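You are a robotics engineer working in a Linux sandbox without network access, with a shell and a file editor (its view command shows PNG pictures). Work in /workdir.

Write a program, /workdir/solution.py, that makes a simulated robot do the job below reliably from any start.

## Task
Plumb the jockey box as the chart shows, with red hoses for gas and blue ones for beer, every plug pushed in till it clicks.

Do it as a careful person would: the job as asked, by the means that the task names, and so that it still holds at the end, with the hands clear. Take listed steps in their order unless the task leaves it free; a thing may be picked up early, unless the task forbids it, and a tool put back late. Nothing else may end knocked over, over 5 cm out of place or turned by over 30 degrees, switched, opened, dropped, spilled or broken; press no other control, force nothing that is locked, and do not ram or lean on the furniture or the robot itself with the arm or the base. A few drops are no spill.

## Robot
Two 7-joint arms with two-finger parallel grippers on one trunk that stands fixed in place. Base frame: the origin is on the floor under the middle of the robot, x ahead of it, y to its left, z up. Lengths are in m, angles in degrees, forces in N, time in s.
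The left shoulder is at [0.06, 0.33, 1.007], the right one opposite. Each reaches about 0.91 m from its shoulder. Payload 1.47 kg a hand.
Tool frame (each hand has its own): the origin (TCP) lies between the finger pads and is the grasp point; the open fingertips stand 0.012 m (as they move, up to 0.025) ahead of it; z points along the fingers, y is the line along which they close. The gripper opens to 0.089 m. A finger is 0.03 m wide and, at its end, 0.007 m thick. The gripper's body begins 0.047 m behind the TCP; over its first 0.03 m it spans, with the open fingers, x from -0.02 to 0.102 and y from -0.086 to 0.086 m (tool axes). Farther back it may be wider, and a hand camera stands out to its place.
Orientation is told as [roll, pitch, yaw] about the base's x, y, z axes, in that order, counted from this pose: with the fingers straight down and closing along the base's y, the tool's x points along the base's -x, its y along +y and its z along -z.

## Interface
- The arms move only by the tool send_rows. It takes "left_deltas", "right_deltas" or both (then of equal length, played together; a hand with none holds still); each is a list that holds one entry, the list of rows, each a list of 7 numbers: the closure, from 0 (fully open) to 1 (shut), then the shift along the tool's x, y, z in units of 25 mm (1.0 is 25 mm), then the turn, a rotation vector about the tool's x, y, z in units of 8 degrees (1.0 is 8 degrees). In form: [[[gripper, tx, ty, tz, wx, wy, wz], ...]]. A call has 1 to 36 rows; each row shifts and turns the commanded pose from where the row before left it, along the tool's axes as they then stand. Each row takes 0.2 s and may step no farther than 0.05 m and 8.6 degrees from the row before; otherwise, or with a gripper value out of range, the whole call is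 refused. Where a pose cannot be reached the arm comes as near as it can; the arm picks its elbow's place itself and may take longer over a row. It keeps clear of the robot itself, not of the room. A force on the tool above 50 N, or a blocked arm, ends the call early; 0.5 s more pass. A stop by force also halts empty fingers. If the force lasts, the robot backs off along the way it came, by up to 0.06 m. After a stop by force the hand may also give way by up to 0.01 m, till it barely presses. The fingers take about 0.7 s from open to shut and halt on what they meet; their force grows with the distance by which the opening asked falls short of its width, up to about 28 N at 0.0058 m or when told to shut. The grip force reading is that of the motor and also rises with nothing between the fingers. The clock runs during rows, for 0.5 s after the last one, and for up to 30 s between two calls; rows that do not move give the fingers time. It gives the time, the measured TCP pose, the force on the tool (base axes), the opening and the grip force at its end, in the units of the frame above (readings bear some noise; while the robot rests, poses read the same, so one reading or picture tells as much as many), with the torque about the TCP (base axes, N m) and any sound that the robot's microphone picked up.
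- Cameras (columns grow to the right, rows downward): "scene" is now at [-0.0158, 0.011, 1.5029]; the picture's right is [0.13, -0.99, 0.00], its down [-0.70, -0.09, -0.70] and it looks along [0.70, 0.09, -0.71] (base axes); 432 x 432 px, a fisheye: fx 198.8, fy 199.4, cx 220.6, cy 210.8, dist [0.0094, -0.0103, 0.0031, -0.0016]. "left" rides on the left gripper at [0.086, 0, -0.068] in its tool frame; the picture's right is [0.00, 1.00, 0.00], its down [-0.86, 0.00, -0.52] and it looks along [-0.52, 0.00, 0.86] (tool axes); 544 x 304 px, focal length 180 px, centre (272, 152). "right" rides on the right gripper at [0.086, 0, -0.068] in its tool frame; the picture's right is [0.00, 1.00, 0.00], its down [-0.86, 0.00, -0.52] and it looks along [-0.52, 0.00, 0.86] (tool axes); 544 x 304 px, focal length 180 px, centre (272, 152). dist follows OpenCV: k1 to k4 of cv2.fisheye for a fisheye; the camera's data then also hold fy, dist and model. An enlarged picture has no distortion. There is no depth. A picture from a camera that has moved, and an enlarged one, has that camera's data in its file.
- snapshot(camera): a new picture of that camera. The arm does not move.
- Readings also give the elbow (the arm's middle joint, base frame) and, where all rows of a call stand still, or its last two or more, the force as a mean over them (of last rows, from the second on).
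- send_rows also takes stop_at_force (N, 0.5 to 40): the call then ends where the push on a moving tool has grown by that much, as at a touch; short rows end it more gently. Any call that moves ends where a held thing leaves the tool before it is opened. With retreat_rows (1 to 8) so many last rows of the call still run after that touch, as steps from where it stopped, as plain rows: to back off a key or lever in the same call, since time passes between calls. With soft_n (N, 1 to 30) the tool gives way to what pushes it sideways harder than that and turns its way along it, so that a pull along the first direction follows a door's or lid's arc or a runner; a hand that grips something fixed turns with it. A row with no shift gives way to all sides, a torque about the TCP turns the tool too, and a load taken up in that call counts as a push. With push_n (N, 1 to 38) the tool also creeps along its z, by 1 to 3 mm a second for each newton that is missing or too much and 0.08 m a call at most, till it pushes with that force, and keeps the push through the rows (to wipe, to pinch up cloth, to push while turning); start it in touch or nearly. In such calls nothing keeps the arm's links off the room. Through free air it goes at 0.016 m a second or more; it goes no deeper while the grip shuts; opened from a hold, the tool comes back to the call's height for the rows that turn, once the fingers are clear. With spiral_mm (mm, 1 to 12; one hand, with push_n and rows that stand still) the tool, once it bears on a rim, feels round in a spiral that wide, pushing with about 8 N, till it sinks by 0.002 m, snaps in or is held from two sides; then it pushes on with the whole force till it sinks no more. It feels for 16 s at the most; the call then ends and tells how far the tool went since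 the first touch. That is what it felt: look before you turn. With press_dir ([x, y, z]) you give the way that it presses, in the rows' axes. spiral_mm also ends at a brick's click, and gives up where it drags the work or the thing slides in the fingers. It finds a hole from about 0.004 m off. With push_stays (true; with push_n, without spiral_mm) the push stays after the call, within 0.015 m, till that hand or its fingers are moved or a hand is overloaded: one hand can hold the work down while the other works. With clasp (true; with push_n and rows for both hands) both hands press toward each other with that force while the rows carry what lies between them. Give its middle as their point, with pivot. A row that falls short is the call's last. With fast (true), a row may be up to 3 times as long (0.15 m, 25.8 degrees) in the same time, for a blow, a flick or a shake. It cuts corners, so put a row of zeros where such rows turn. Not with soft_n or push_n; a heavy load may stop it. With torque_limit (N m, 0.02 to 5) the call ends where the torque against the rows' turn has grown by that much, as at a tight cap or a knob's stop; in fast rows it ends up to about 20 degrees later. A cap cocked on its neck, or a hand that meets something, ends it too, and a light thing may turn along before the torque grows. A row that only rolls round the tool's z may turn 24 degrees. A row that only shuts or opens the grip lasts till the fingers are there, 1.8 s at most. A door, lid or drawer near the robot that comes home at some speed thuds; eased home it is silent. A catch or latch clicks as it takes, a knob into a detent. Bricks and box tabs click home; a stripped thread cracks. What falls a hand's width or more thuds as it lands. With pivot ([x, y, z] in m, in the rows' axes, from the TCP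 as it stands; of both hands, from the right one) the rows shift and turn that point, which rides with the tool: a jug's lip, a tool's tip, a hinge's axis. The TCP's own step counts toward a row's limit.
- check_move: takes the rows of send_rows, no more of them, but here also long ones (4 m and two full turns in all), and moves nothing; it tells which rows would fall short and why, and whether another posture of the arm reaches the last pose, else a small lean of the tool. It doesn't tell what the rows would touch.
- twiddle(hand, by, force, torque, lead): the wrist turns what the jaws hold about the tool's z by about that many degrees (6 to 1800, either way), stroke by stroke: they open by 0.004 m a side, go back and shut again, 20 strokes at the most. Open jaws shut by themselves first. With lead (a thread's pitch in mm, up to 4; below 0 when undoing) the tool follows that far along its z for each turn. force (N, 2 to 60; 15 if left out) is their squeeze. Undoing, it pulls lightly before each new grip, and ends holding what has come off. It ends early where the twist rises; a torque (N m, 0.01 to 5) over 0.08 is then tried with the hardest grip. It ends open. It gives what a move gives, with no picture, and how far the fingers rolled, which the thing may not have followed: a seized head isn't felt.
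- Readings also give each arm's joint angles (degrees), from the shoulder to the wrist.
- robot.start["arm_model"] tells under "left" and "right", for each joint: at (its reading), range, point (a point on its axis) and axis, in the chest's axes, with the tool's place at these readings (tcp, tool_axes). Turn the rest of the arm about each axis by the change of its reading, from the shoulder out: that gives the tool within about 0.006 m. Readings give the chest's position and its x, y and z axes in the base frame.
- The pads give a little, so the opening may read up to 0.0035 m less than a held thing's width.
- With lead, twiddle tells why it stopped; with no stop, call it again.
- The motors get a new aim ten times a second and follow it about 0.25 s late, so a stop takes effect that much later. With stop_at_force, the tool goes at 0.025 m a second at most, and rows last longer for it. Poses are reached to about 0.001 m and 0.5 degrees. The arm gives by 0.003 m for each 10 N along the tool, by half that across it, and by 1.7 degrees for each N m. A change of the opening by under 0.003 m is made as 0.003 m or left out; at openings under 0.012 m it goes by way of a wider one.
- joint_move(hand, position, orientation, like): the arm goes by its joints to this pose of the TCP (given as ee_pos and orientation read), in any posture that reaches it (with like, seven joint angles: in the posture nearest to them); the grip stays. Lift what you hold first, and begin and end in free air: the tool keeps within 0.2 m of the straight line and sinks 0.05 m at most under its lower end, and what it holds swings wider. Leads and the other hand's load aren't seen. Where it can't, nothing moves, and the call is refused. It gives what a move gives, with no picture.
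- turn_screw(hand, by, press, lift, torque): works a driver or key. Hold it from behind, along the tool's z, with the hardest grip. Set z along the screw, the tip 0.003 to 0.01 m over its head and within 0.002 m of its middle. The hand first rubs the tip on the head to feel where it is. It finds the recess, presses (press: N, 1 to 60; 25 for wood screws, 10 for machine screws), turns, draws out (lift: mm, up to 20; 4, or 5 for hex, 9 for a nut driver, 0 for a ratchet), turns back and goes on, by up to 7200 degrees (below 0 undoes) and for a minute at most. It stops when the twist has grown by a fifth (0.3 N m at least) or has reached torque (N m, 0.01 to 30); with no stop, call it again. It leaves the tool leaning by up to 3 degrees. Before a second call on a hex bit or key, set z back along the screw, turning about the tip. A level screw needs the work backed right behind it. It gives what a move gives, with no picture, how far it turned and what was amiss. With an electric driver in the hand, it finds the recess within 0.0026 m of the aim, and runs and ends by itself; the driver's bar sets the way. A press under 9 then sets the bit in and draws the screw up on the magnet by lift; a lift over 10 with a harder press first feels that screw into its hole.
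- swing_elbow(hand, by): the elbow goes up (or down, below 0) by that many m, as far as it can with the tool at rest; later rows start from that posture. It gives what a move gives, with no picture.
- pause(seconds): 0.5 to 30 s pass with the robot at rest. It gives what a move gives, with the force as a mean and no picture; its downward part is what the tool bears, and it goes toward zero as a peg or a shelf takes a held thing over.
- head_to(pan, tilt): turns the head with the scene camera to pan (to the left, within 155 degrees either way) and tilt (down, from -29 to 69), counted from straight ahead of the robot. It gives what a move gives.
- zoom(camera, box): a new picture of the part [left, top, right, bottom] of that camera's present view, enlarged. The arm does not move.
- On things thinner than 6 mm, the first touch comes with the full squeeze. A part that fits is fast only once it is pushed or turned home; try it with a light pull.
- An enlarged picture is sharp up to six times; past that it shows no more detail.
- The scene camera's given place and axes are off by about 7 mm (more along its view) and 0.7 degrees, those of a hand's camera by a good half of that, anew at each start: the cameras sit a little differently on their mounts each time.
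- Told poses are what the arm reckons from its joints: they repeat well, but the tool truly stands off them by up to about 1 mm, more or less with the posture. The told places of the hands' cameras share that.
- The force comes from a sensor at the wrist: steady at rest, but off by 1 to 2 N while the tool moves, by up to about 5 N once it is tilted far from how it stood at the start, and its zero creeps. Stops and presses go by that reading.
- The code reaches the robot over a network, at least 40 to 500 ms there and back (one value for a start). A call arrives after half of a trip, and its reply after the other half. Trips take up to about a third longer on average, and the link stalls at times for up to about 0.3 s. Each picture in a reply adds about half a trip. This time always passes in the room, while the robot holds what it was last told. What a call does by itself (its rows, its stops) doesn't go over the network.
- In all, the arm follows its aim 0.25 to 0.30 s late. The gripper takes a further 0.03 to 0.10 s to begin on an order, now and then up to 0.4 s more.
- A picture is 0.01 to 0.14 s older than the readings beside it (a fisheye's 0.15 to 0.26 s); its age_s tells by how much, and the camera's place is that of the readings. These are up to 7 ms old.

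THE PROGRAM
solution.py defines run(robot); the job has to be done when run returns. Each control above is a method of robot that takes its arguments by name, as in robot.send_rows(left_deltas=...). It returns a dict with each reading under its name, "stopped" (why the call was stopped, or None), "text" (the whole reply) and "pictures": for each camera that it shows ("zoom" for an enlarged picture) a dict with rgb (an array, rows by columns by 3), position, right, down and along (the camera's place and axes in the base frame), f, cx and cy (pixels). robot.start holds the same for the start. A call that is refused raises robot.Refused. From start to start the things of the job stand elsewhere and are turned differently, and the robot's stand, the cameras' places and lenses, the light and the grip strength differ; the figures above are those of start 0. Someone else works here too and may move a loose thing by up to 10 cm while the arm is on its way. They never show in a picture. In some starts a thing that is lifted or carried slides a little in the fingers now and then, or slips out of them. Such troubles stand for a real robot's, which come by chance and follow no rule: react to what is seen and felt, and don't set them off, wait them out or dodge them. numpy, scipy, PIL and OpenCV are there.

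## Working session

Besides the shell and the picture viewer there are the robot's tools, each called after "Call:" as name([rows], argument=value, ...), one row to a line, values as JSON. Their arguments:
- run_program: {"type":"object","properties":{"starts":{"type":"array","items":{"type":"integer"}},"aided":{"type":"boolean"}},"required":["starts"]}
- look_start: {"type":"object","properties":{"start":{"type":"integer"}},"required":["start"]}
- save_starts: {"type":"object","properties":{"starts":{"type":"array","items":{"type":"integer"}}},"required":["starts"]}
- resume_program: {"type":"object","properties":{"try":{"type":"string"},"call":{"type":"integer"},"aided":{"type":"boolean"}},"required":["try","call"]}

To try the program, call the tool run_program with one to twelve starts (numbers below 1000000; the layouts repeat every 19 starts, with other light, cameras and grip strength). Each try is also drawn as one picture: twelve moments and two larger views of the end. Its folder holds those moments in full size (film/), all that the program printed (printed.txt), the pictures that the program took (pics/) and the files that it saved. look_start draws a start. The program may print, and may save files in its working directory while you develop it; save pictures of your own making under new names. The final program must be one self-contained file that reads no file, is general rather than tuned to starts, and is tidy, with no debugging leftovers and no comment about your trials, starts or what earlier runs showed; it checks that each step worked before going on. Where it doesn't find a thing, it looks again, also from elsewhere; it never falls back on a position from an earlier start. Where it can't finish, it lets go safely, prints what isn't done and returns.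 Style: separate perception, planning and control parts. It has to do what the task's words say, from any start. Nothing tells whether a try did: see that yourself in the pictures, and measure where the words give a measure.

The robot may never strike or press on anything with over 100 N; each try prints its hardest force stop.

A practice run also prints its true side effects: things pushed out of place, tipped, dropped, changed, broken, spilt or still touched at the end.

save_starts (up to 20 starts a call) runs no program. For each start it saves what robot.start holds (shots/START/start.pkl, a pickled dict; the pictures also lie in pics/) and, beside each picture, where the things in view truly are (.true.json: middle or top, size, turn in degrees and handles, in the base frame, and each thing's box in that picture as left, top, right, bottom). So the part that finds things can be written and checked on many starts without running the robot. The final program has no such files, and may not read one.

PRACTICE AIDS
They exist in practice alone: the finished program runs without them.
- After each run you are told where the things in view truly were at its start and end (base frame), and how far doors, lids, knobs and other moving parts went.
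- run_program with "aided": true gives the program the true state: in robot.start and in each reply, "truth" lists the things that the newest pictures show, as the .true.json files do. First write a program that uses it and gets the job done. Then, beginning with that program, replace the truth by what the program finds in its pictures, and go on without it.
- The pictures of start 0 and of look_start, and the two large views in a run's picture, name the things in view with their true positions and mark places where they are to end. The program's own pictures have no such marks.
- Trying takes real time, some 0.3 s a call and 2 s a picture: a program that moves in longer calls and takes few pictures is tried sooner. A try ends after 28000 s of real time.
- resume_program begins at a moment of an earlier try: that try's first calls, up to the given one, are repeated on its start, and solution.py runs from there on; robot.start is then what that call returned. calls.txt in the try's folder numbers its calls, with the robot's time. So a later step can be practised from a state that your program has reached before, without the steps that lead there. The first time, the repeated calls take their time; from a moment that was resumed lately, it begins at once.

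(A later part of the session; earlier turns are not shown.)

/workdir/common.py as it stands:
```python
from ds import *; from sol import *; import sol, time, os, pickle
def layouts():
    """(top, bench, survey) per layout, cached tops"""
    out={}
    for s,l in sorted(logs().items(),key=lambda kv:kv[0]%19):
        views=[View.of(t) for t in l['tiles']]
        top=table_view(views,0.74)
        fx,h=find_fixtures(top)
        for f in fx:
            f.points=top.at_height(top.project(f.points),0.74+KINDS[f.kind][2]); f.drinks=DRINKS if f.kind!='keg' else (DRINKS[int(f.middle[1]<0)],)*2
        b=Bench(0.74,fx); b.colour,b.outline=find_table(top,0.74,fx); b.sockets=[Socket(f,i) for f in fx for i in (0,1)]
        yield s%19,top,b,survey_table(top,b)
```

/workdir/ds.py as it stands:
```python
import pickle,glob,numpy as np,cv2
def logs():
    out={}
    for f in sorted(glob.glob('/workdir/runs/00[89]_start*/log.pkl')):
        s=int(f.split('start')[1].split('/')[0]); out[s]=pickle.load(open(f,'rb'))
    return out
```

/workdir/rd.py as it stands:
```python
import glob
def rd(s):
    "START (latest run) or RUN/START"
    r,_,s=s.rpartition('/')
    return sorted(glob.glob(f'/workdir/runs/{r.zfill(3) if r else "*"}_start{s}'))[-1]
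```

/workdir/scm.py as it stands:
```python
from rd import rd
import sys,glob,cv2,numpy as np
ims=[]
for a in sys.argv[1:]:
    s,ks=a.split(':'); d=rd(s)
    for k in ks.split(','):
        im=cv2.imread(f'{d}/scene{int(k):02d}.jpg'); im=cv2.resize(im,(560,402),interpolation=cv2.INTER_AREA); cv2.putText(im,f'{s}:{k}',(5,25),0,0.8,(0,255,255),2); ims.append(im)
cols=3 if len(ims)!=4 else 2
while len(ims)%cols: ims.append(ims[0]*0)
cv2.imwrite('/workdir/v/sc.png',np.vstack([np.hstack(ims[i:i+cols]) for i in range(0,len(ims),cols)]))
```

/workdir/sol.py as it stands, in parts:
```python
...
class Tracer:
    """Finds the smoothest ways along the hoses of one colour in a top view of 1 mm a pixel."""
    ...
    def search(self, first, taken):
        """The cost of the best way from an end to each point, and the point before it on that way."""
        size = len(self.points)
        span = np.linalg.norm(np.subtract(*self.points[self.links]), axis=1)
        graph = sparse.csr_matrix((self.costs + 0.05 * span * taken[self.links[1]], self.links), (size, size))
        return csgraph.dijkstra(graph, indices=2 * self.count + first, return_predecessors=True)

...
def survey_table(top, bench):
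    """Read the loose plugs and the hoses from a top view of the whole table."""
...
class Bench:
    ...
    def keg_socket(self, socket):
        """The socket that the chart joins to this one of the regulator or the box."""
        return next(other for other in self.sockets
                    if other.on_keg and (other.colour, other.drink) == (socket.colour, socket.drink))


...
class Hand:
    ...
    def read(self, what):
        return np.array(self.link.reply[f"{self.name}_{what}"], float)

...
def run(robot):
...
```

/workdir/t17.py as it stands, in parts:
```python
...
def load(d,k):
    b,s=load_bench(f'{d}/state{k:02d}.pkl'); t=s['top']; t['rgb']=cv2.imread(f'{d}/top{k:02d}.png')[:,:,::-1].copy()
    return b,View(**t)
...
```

View /workdir/v/a.png

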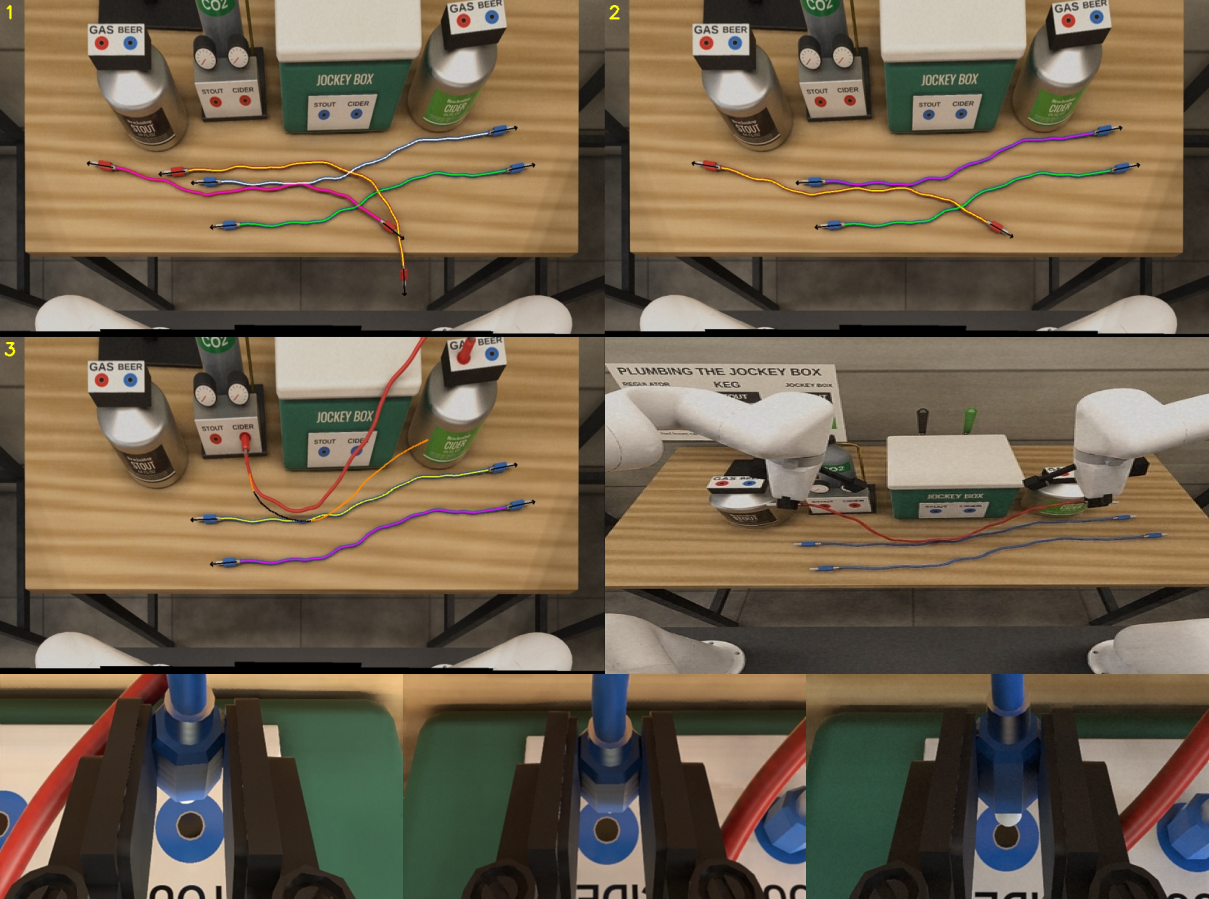

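```bash
cd /workdir && sed -n '/^PLAN/,/^SURVEY 2/p' runs/028_start119/log.txt | sed -n '1,/^SURVEY 2/p' | sed 's/T\[[^]]*\] //; s/q\[[^]]*\]//' | cut -c1-170 | tail -16; python scm.py 119:1,2 114:11; ls runs/028_start119/film | head -20
```

```text
   t136.2 l [0.4851, 0.2828, 0.7485] [0.0, -9.5, 96.6] F[0.0, -0.1, -0.1] w0.0266   
   t137.1 l [0.4849, 0.2827, 0.7474] [0.0, -9.5, 96.6] F[0.0, 0.1, -0.1] w0.0266   
   t137.9 l [0.4849, 0.283, 0.7465] [0.0, -9.5, 96.7] F[0.0, 0.2, 0.3] w0.0266   
   t138.7 l [0.4849, 0.283, 0.7465] [0.0, -9.4, 96.7] F[-0.7, 0.7, 2.4] w0.0266   
   touch 0.5 [ 0.2 -0. ]
   t139.6 l [0.484, 0.2827, 0.7465] [0.0, -9.5, 96.6] F[0.0, 0.1, -0.3] w0.0266   
   t140.6 l [0.4851, 0.283, 0.7469] [0.0, -9.5, 96.7] F[0.0, 0.2, 0.3] w0.0169   
   t142.9 l [0.4831, 0.2789, 0.7894] [0.0, -9.5, 97.1] F[0.0, 0.0, -0.4] w0.0169  {'stop_at_force': 8} 
   scene01 call 79
   t150.1 l [0.4298, 0.3996, 0.7608] [-0.1, -10.2, 89.9] F[-0.1, 0.1, -0.2] w0.0169  {'stop_at_force': 10} 
   t151.6 l [0.4302, 0.4006, 0.7482] [0.0, -9.7, 90.3] F[-0.1, 0.2, 0.1] w0.0169  {'stop_at_force': 4} 
   scene02 call 82
   t152.8 l [0.4299, 0.4005, 0.7478] [-0.1, -9.7, 90.3] F[-0.1, 0.0, -0.1] w0.0266   
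   t156.6 l [0.4298, 0.3871, 0.8278] [0.1, -9.7, 90.3] F[-0.7, 0.0, -0.3] w0.0274  {'stop_at_force': 8} 
   t178.3 l [0.2009, 0.5509, 1.1299] [-0.2, 0.2, 44.8] F[0.1, -0.2, -0.3] w0.0263  {'stop_at_force': 8} ['heard: thud']
SURVEY 2 call 97 {} ['r P(0.35,-0.22,-119,0.99)-P(0.50,0.47,80,0.98) 0.650 b0.0', 'b P(0.46,0.23,93,0.98)-P(0.58,-0.47,-79,0.98) 0.647 b0.0', 'b P(0.36,0.18,95,0.98)-P(0.
00_0s.png
01_28s.png
02_81s.png
03_139s.png
04_210s.png
05_305s.png
06_440s.png
07_586s.png
08_760s.png
09_960s.png
10_1197s.png
11_1425s.png
```

View /workdir/v/sc.png

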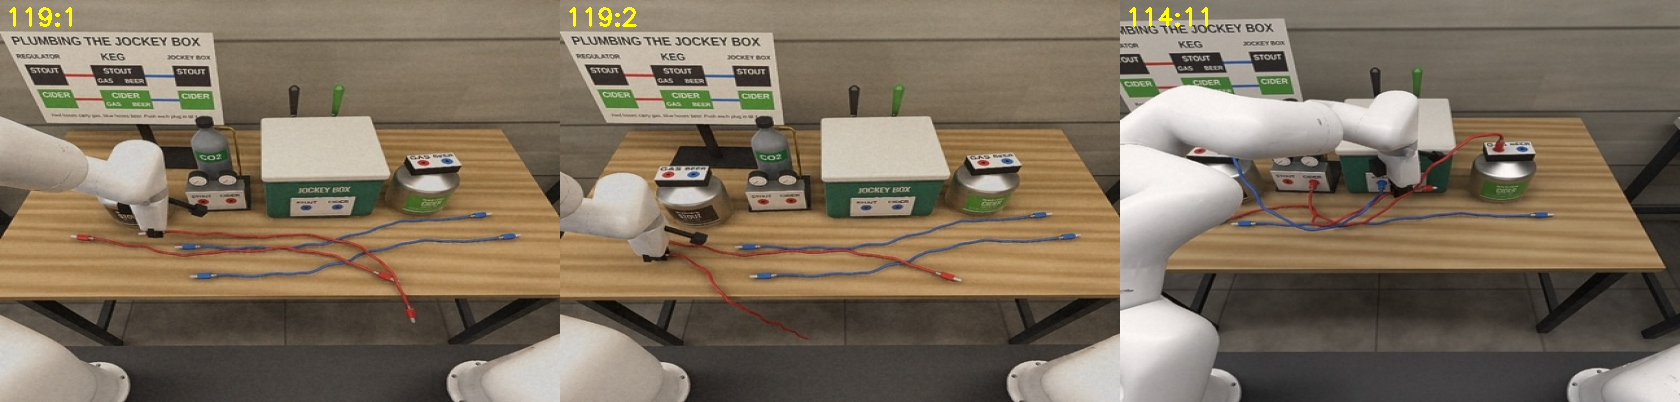

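```bash
cd /workdir && cat > br.py <<'EOF'
from rd import rd
import sys,re
for s in sys.argv[1:]:
    L=open(rd(s)+'/log.txt').read().split('\n'); S=''; out=[]; run=[]
    for l in L:
        if l.startswith('SURVEY'): S=l.split()[1]
        m=re.search(r"t[\d.]+ (\w) \[(.*?)\].*stop_at_force': (\d+)\}",l)
        hit=m and 'changed by' in l and int(m[3]) not in (9,4)
        if hit and f"({'left' if m[1]=='l' else 'right'} hand)" in l: run.append(m)
        elif hit: pass
        elif run and not l.startswith('   scene'):
            p=[round(float(x),2) for x in run[0][2].split(',')]
            out.append(f"S{S} {run[0][1]}{p}@{run[0][3]}x{len(run)}{'!' if l.startswith(('TROUBLE','HOOKED')) else ''}".replace('0.','.').replace(' .',' .').replace(', ',',')); run=[]
    print(s,'; '.join(out))
EOF
python br.py 114 115 117 118 119 126 128 129; grep -c HOOKED runs/028*/log.txt | tr '\n' ' '; grep -h follow runs/028*/log.txt | cut -c1-70 | awk '!s[$0]++' | head -14; cat t17.py t18.py t20.py
```

```text
114 S5 l[.53,-.05,.83]@10x3; S7 l[.46,.21,.88]@8x1!; S8 l[.46,.21,.9]@8x1!; S9 l[.47,.29,.79]@10x2; S10 l[.46,.22,.88]@8x1!; S10 l[.45,.22,.89]@10x1; S11 l[.46,.23,.88]@8x1!; S11 l[.45,.23,.89]@10x1; S13 l[.46,.23,.88]@8x1!; S13 l[.45,.23,.89]@10x1; S14 l[.46,.24,.88]@8x1!; S14 l[.45,.24,.89]@10x1; S15 l[.49,.28,.79]@10x3; S17 l[.55,.43,.85]@10x2
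115 
117 S1 r[.62,-.32,.9]@10x1
118 S36 l[.46,-.23,.8]@15x3!
119 
126 
128 
129 
runs/028_start114/log.txt:0 runs/028_start115/log.txt:0 runs/028_start117/log.txt:0 runs/028_start118/log.txt:0 runs/028_start119/log.txt:0 runs/028_start126/log.txt:0 runs/028_start128/log.txt:0 runs/028_start129/log.txt:0    follow keg [[17.4, 57.4]]
   follow keg [[2.5, -29.0]]
   follow keg [[-2.5, 2.6], [-2.5, 3.0]]
   follow keg [[-2.5, 2.5], [-2.5, 2.8]]
   follow keg [[-2.4, 2.5], [-2.4, 2.8]]
   follow keg [[-2.5, 2.6], [-2.5, 2.9]]
   follow keg [[-2.4, 2.6]]
   follow keg [[-2.5, 2.6]]
   follow keg [[8.9, -1.2], [8.8, -1.7]]
   follow keg [[-4.1, 3.0], [-4.4, 3.0]]
   follow keg [[-2.3, -1.2], [-2.0, -1.0]]
   follow keg [[-2.3, -1.3], [-2.0, -1.2]]
   follow keg [[-2.3, -1.2], [-2.0, -1.1]]
   follow keg [[-2.2, -1.2], [-1.9, -1.1]]
from sol import *
import glob,json
def load(d,k):
    b,s=load_bench(f'{d}/state{k:02d}.pkl'); t=s['top']; t['rgb']=cv2.imread(f'{d}/top{k:02d}.png')[:,:,::-1].copy()
    return b,View(**t)
if __name__=='__main__':
    b,top=load('runs/025_start109',1)
    keg=[f for f in b.fixtures if f.kind=='keg'][0]
    v=close_up(top,keg.middle,0.0004,0.09); a=v.rgb[:,:,::-1].copy()
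    for i in range(-8,9):
        cv2.line(a,(0,225+25*i),(12,225+25*i),(0,255,255),1); cv2.line(a,(225+25*i,0),(225+25*i,12),(0,255,255),1)
    ps=sorted(glob.glob('runs/025_start109/pics/*.png')+glob.glob('runs/025_start109/pics/*.jpg')); print(len(ps),[p[-16:] for p in ps[10:18]])
    ims=[cv2.resize(cv2.imread(p),(805,450)) for p in ps[13:14]]
    cv2.imwrite('v/a.png',np.hstack([cv2.resize(a,(450,450))]+ims))
from rd import rd
from t17 import *
import sys,time,pickle
ims=[]
for a in sys.argv[1:]:
    s,k=a.split(':'); d=rd(s)
    b,top=load(d,int(k)); t0=time.time(); sv=survey_table(top,b); print(a,round(time.time()-t0,1),[round(arc_lengths(h.path)[-1],3) for h in sv.hoses],sv.strands[:,2].max(initial=0).round(3))
    im=top.rgb[:,:,::-1].copy()
    for p in sv.strands:
        cv2.circle(im,tuple(np.round(top.project(p)).astype(int)),2,(255,255,255),-1)
        cv2.circle(im,tuple(np.round(top.project([p[0],p[1],b.table])).astype(int)),2,(0,0,0) if p[2]-b.table<0.045 else (0,140,255),-1)
    for h,c in zip(sv.hoses,[(0,255,255),(255,0,255),(0,255,0),(255,255,255)]): cv2.polylines(im,[np.round(top.project(h.path)).astype(np.int32)],False,c,2)
    im=cv2.resize(im[60:840,150:1550],(840,468),interpolation=cv2.INTER_AREA); cv2.putText(im,a,(5,25),0,0.8,(0,255,255),2); ims.append(im)
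    pickle.dump(sv.strands,open(f'/tmp/str{s[-2:]}_{k}.pkl','wb'))
if len(ims)%2: ims.append(ims[0]*0)
cv2.imwrite('v/sv.png',np.vstack([np.hstack(ims[i:i+2]) for i in range(0,len(ims),2)]))
from common import *
for k,top,b,sv in layouts():
    t0=time.time(); P=next(plans(sv,b),None)
    d=min(np.linalg.norm((h.path-g.middle)[:,:2],axis=1).min() for h in sv.hoses for g in b.kegs)
    print(k,f'd{d:.3f}',plan_text(P).replace('0.','.') if P else None,f'{time.time()-t0:.0f}s')
```

```bash
cd /workdir && cat > t21.py <<'EOF'
from t17 import *
import pickle, multiprocessing as mp
def one(d):
    k=len(glob.glob(d+'/state*.pkl')); out=[]
    b,top=load(d,k); done=[s for s in b.sockets if s.filled and not s.on_keg and b.keg_socket(s).filled]
    got=[]; orig=Tracer.finished
    def fin(self,panel,keg):
        c=orig(self,panel,keg); got.append((panel.colour,panel.drink,panel.point-[0,0,b.table],panel.fixture.back,keg.point-[0,0,b.table],c-[0,0,b.table])); return c
    Tracer.finished=fin; survey_table(top,b); Tracer.finished=orig
    return got
if __name__=='__main__':
    ds=[f'runs/028_start{s}' for s in (115,117,118,119,126,128,129)]+[f'runs/023_start{s}' for s in (78,83,85)]
    with mp.Pool(4) as p: R=sum(p.map(one,ds),[])
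    pickle.dump(R,open('arches.pkl','wb'))
EOF
nproc; OMP_NUM_THREADS=1 python t21.py && cat > t22.py <<'EOF'
import pickle,numpy as np,cv2,sys
R=pickle.load(open('arches.pkl','rb'))
im=np.full((420,1400,3),255,np.uint8)
for c,dr,p,back,k,path in R:
    long=abs(k[1]-p[1])>0.3; s=np.sign(k[1]-p[1]); ox=120+700*long
    f=lambda q:(int(ox+s*(q[1]-p[1])*1000),int(90-(q[0]-p[0])*1000))
    for a,b in zip(path[:-1],path[1:]):
        z=a[2]; col=(0,0,0) if z<0.03 else (255,0,0) if z<0.08 else (0,170,0) if z<0.15 else (0,0,255)
        cv2.line(im,f(a),f(b),col,1)
    cv2.circle(im,f(k),4,(0,140,255),-1)
    if len(sys.argv)>1:
        from sol import *
        q=expected(p,back,k)
        cv2.polylines(im,[np.array([f(a) for a in q])],False,(255,0,255),1)
for x in range(0,1400,100): cv2.line(im,(x+20,0),(x+20,8),(0,0,0))
for y in range(90,420,100): cv2.line(im,(0,y),(8,y),(0,0,0))
cv2.imwrite('v/a.png',im)
EOF
python t22.py
```

```text
2
```

View /workdir/v/a.png

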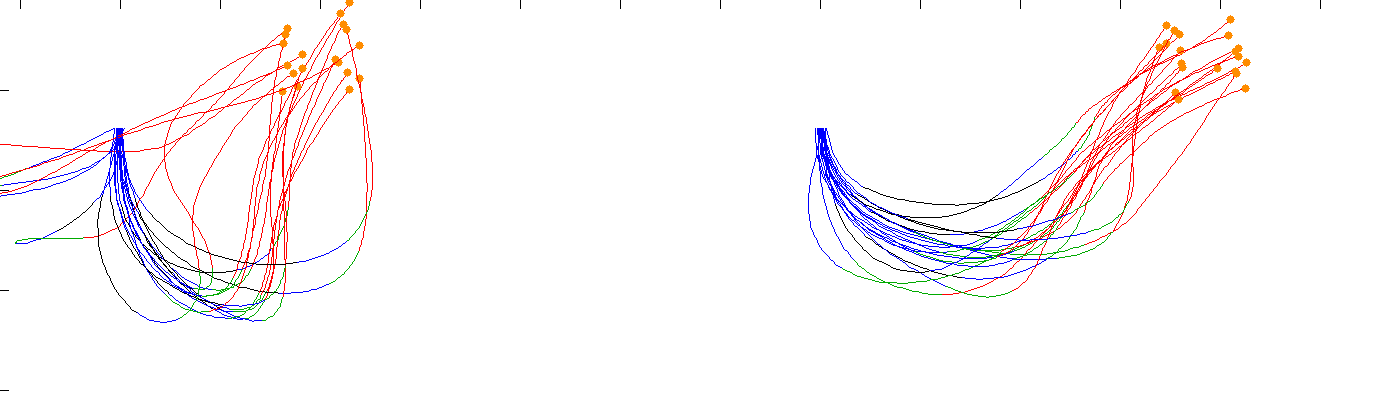

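```bash
cd /workdir && grep "left the tool" runs/*/log.txt | sed -E 's#runs/##; s#/log.txt:##; s/\] \[.*w0/] w0/; s/q\[[^]]*\]//; s/the held.*//' | cut -c1-170
cat > t23.py <<'EOF'
from sol import *
import glob,pickle,re
rows=[]
for d in sorted(glob.glob('runs/02[0-38]_start*')):
    try: L=open(d+'/log.txt').read().split('\n')
    except: continue
    col=None; 
    for i,l in enumerate(L):
        if l.startswith('   ring') and L[i+1].startswith('   held'):
            v=[float(x) for x in re.findall(r'-?\d+\.?\d*',l.split('plug')[1])]
            nxt=next((m for m in L[i+2:] if m.startswith(('   mouth','TROUBLE'))),'')
            f=d+'/'+L[i+1].split()[0]+'.pkl'; s=pickle.load(open(f,'rb'))
            if 'view' not in s: continue
            rows.append((f,v,nxt.strip()))
pickle.dump(rows,open('heldset.pkl','wb')); print(len(rows))
for f,v,n in rows:
    if max(map(abs,v[1:4]))>2.5 or abs(v[4])>5 or not n.startswith('mouth') or float(n.split()[-1])<3: print(f[5:],v,n[:40])
EOF
python t23.py
```

```text
023_start85   t244.9 r [0.2484, -0.4352, 0.8293] w0.0168  {'stop_at_force': 8} ['stopped in row 3 (left hand): 
023_start85   t244.9 l [0.281, 0.185, 0.8306] w0.0  {'stop_at_force': 8} ['stopped in row 3 (left hand): 
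023_start85   t695.0 r [0.4308, -0.2296, 0.7769] w0.0172  {'stop_at_force': 8} ['stopped in row 2 (left hand): 
023_start85   t695.0 l [0.4305, 0.2662, 0.7774] w0.0  {'stop_at_force': 8} ['stopped in row 2 (left hand): 
028_start115   t824.5 l [0.3422, 0.3609, 0.8604] w0.0  {'stop_at_force': 8} ['heard: thud', 'stopped in row 5 (left hand): 
028_start115   t824.5 r [0.3096, -0.2659, 0.8602] w0.0168  {'stop_at_force': 8} ['heard: thud', 'stopped in row 5 (left hand): 
028_start118   t2159.6 l [0.2495, 0.247, 0.7874] w0.0  {'stop_at_force': 8} ['stopped in row 2 (left hand): 
028_start128   t1214.5 l [0.3155, 0.2283, 0.8301] w0.0164  {'stop_at_force': 8} ['stopped in row 4 (right hand): 
028_start128   t1214.5 r [0.3423, -0.4097, 0.8292] w0.0  {'stop_at_force': 8} ['stopped in row 4 (right hand): 
131
022_start43/held02.pkl [0.28, 0.1, -0.4, -2.6, -4.1] mouth 0.0 0.0 5.1
022_start59/held05.pkl [0.2, 0.2, 0.5, 1.0, -2.6] TROUBLE the plug has slipped in the fing
022_start60/held01.pkl [0.31, 4.1, -1.4, -1.8, -1.2] mouth 0.0 0.0 5.6
023_start85/held03.pkl [0.28, 0.4, -0.6, -1.5, -0.2] mouth 0.0 0.0 0.3
023_start85/held05.pkl [0.3, -0.0, -1.2, -0.9, 0.8] mouth 0.0 0.0 2.7
023_start93/held01.pkl [0.34, 3.1, 0.9, -1.2, -0.4] mouth 0.0 0.0 7.0
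023_start93/held04.pkl [0.33, 1.2, 0.3, -2.9, -4.0] mouth 0.0 0.0 5.3
023_start93/held06.pkl [0.2, 0.1, -0.2, -1.8, 1.3] TROUBLE the plug has slipped in the fing
028_start115/held05.pkl [0.26, 0.0, -0.6, -1.9, -10.9] TROUBLE the plug has slipped in the fing
028_start115/held09.pkl [0.34, 0.1, -0.0, -0.3, -7.0] mouth 0.0 0.0 6.4
028_start119/held03.pkl [0.27, 0.2, 1.2, 9.1, -24.5] TROUBLE the plug has slipped in the fing
028_start119/held04.pkl [0.24, -0.1, 1.4, 8.7, -21.8] TROUBLE the plug has slipped in the fing
028_start119/held07.pkl [0.22, 0.6, 0.4, 8.4, -20.9] TROUBLE the plug has slipped in the fing
028_start126/held01.pkl [0.29, 3.0, -0.5, -2.0, 1.3] mouth 0.0 0.0 6.3
028_start126/held02.pkl [0.34, 0.2, 0.7, -1.7, -2.6] mouth 0.0 0.0 1.0
028_start126/held04.pkl [0.33, 1.0, -0.5, -3.0, -1.9] mouth 0.0 0.0 4.1
028_start126/held05.pkl [0.25, 4.8, -0.7, -2.6, 0.1] mouth 0.0 0.0 5.4
028_start129/held04.pkl [0.33, 0.8, -0.3, -2.0, -5.3] mouth 0.0 0.0 4.5
028_start129/held08.pkl [0.34, 0.2, 0.5, -2.7, -3.7] mouth 0.0 0.0 5.3
```

```bash
cd /workdir && cat t16.py common.py
```

```text
from common import *
import sys
# play the planner through, assuming every plan works
for k,top,b,sv in layouts():
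    if len(sys.argv)>1 and str(k) not in sys.argv[1:]: continue
    print('==',k,[f'{h.colour[0]}{h.burden:.1f}' for h in sv.hoses])
    while sv.hoses:
        t0=time.time(); P=next(plans(sv,b),None)
        if P is None: print('   none'); break
        print('  ',plan_text(P),f'{time.time()-t0:.0f}s')
        if len(P)<2: break
        h=sv.hose_of(P[0].grasp.plug)
        for e in P: e.socket.filled=True
        sv.hoses.remove(h); sv.plugs=[p for p in sv.plugs if p not in h.ends]
        mine=np.vstack([h.path]+[[p.at(r)] for p in h.ends for r in np.arange(-0.04,0.016,0.002)])
        rest=[x.path for x in sv.hoses]+[[p.at(r)] for p in sv.plugs for r in np.arange(-0.04,0.016,0.002)]
        d=cKDTree(mine[:,:2]).query(sv.clutter[:,:2])[0]; e=cKDTree(np.vstack(rest+[[[9,9,9]]])[:,:2]).query(sv.clutter[:,:2])[0]
        sv.clutter=sv.clutter[(d>0.016)|(e<np.maximum(d,0.004))]
        for x in sv.hoses: x.burden=0
        weigh_burdens(top,sv.hoses)
from ds import *; from sol import *; import sol, time, os, pickle
def layouts():
    """(top, bench, survey) per layout, cached tops"""
    out={}
    for s,l in sorted(logs().items(),key=lambda kv:kv[0]%19):
        views=[View.of(t) for t in l['tiles']]
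        top=table_view(views,0.74)
        fx,h=find_fixtures(top)
        for f in fx:
            f.points=top.at_height(top.project(f.points),0.74+KINDS[f.kind][2]); f.drinks=DRINKS if f.kind!='keg' else (DRINKS[int(f.middle[1]<0)],)*2
        b=Bench(0.74,fx); b.colour,b.outline=find_table(top,0.74,fx); b.sockets=[Socket(f,i) for f in fx for i in (0,1)]
        yield s%19,top,b,survey_table(top,b)
```

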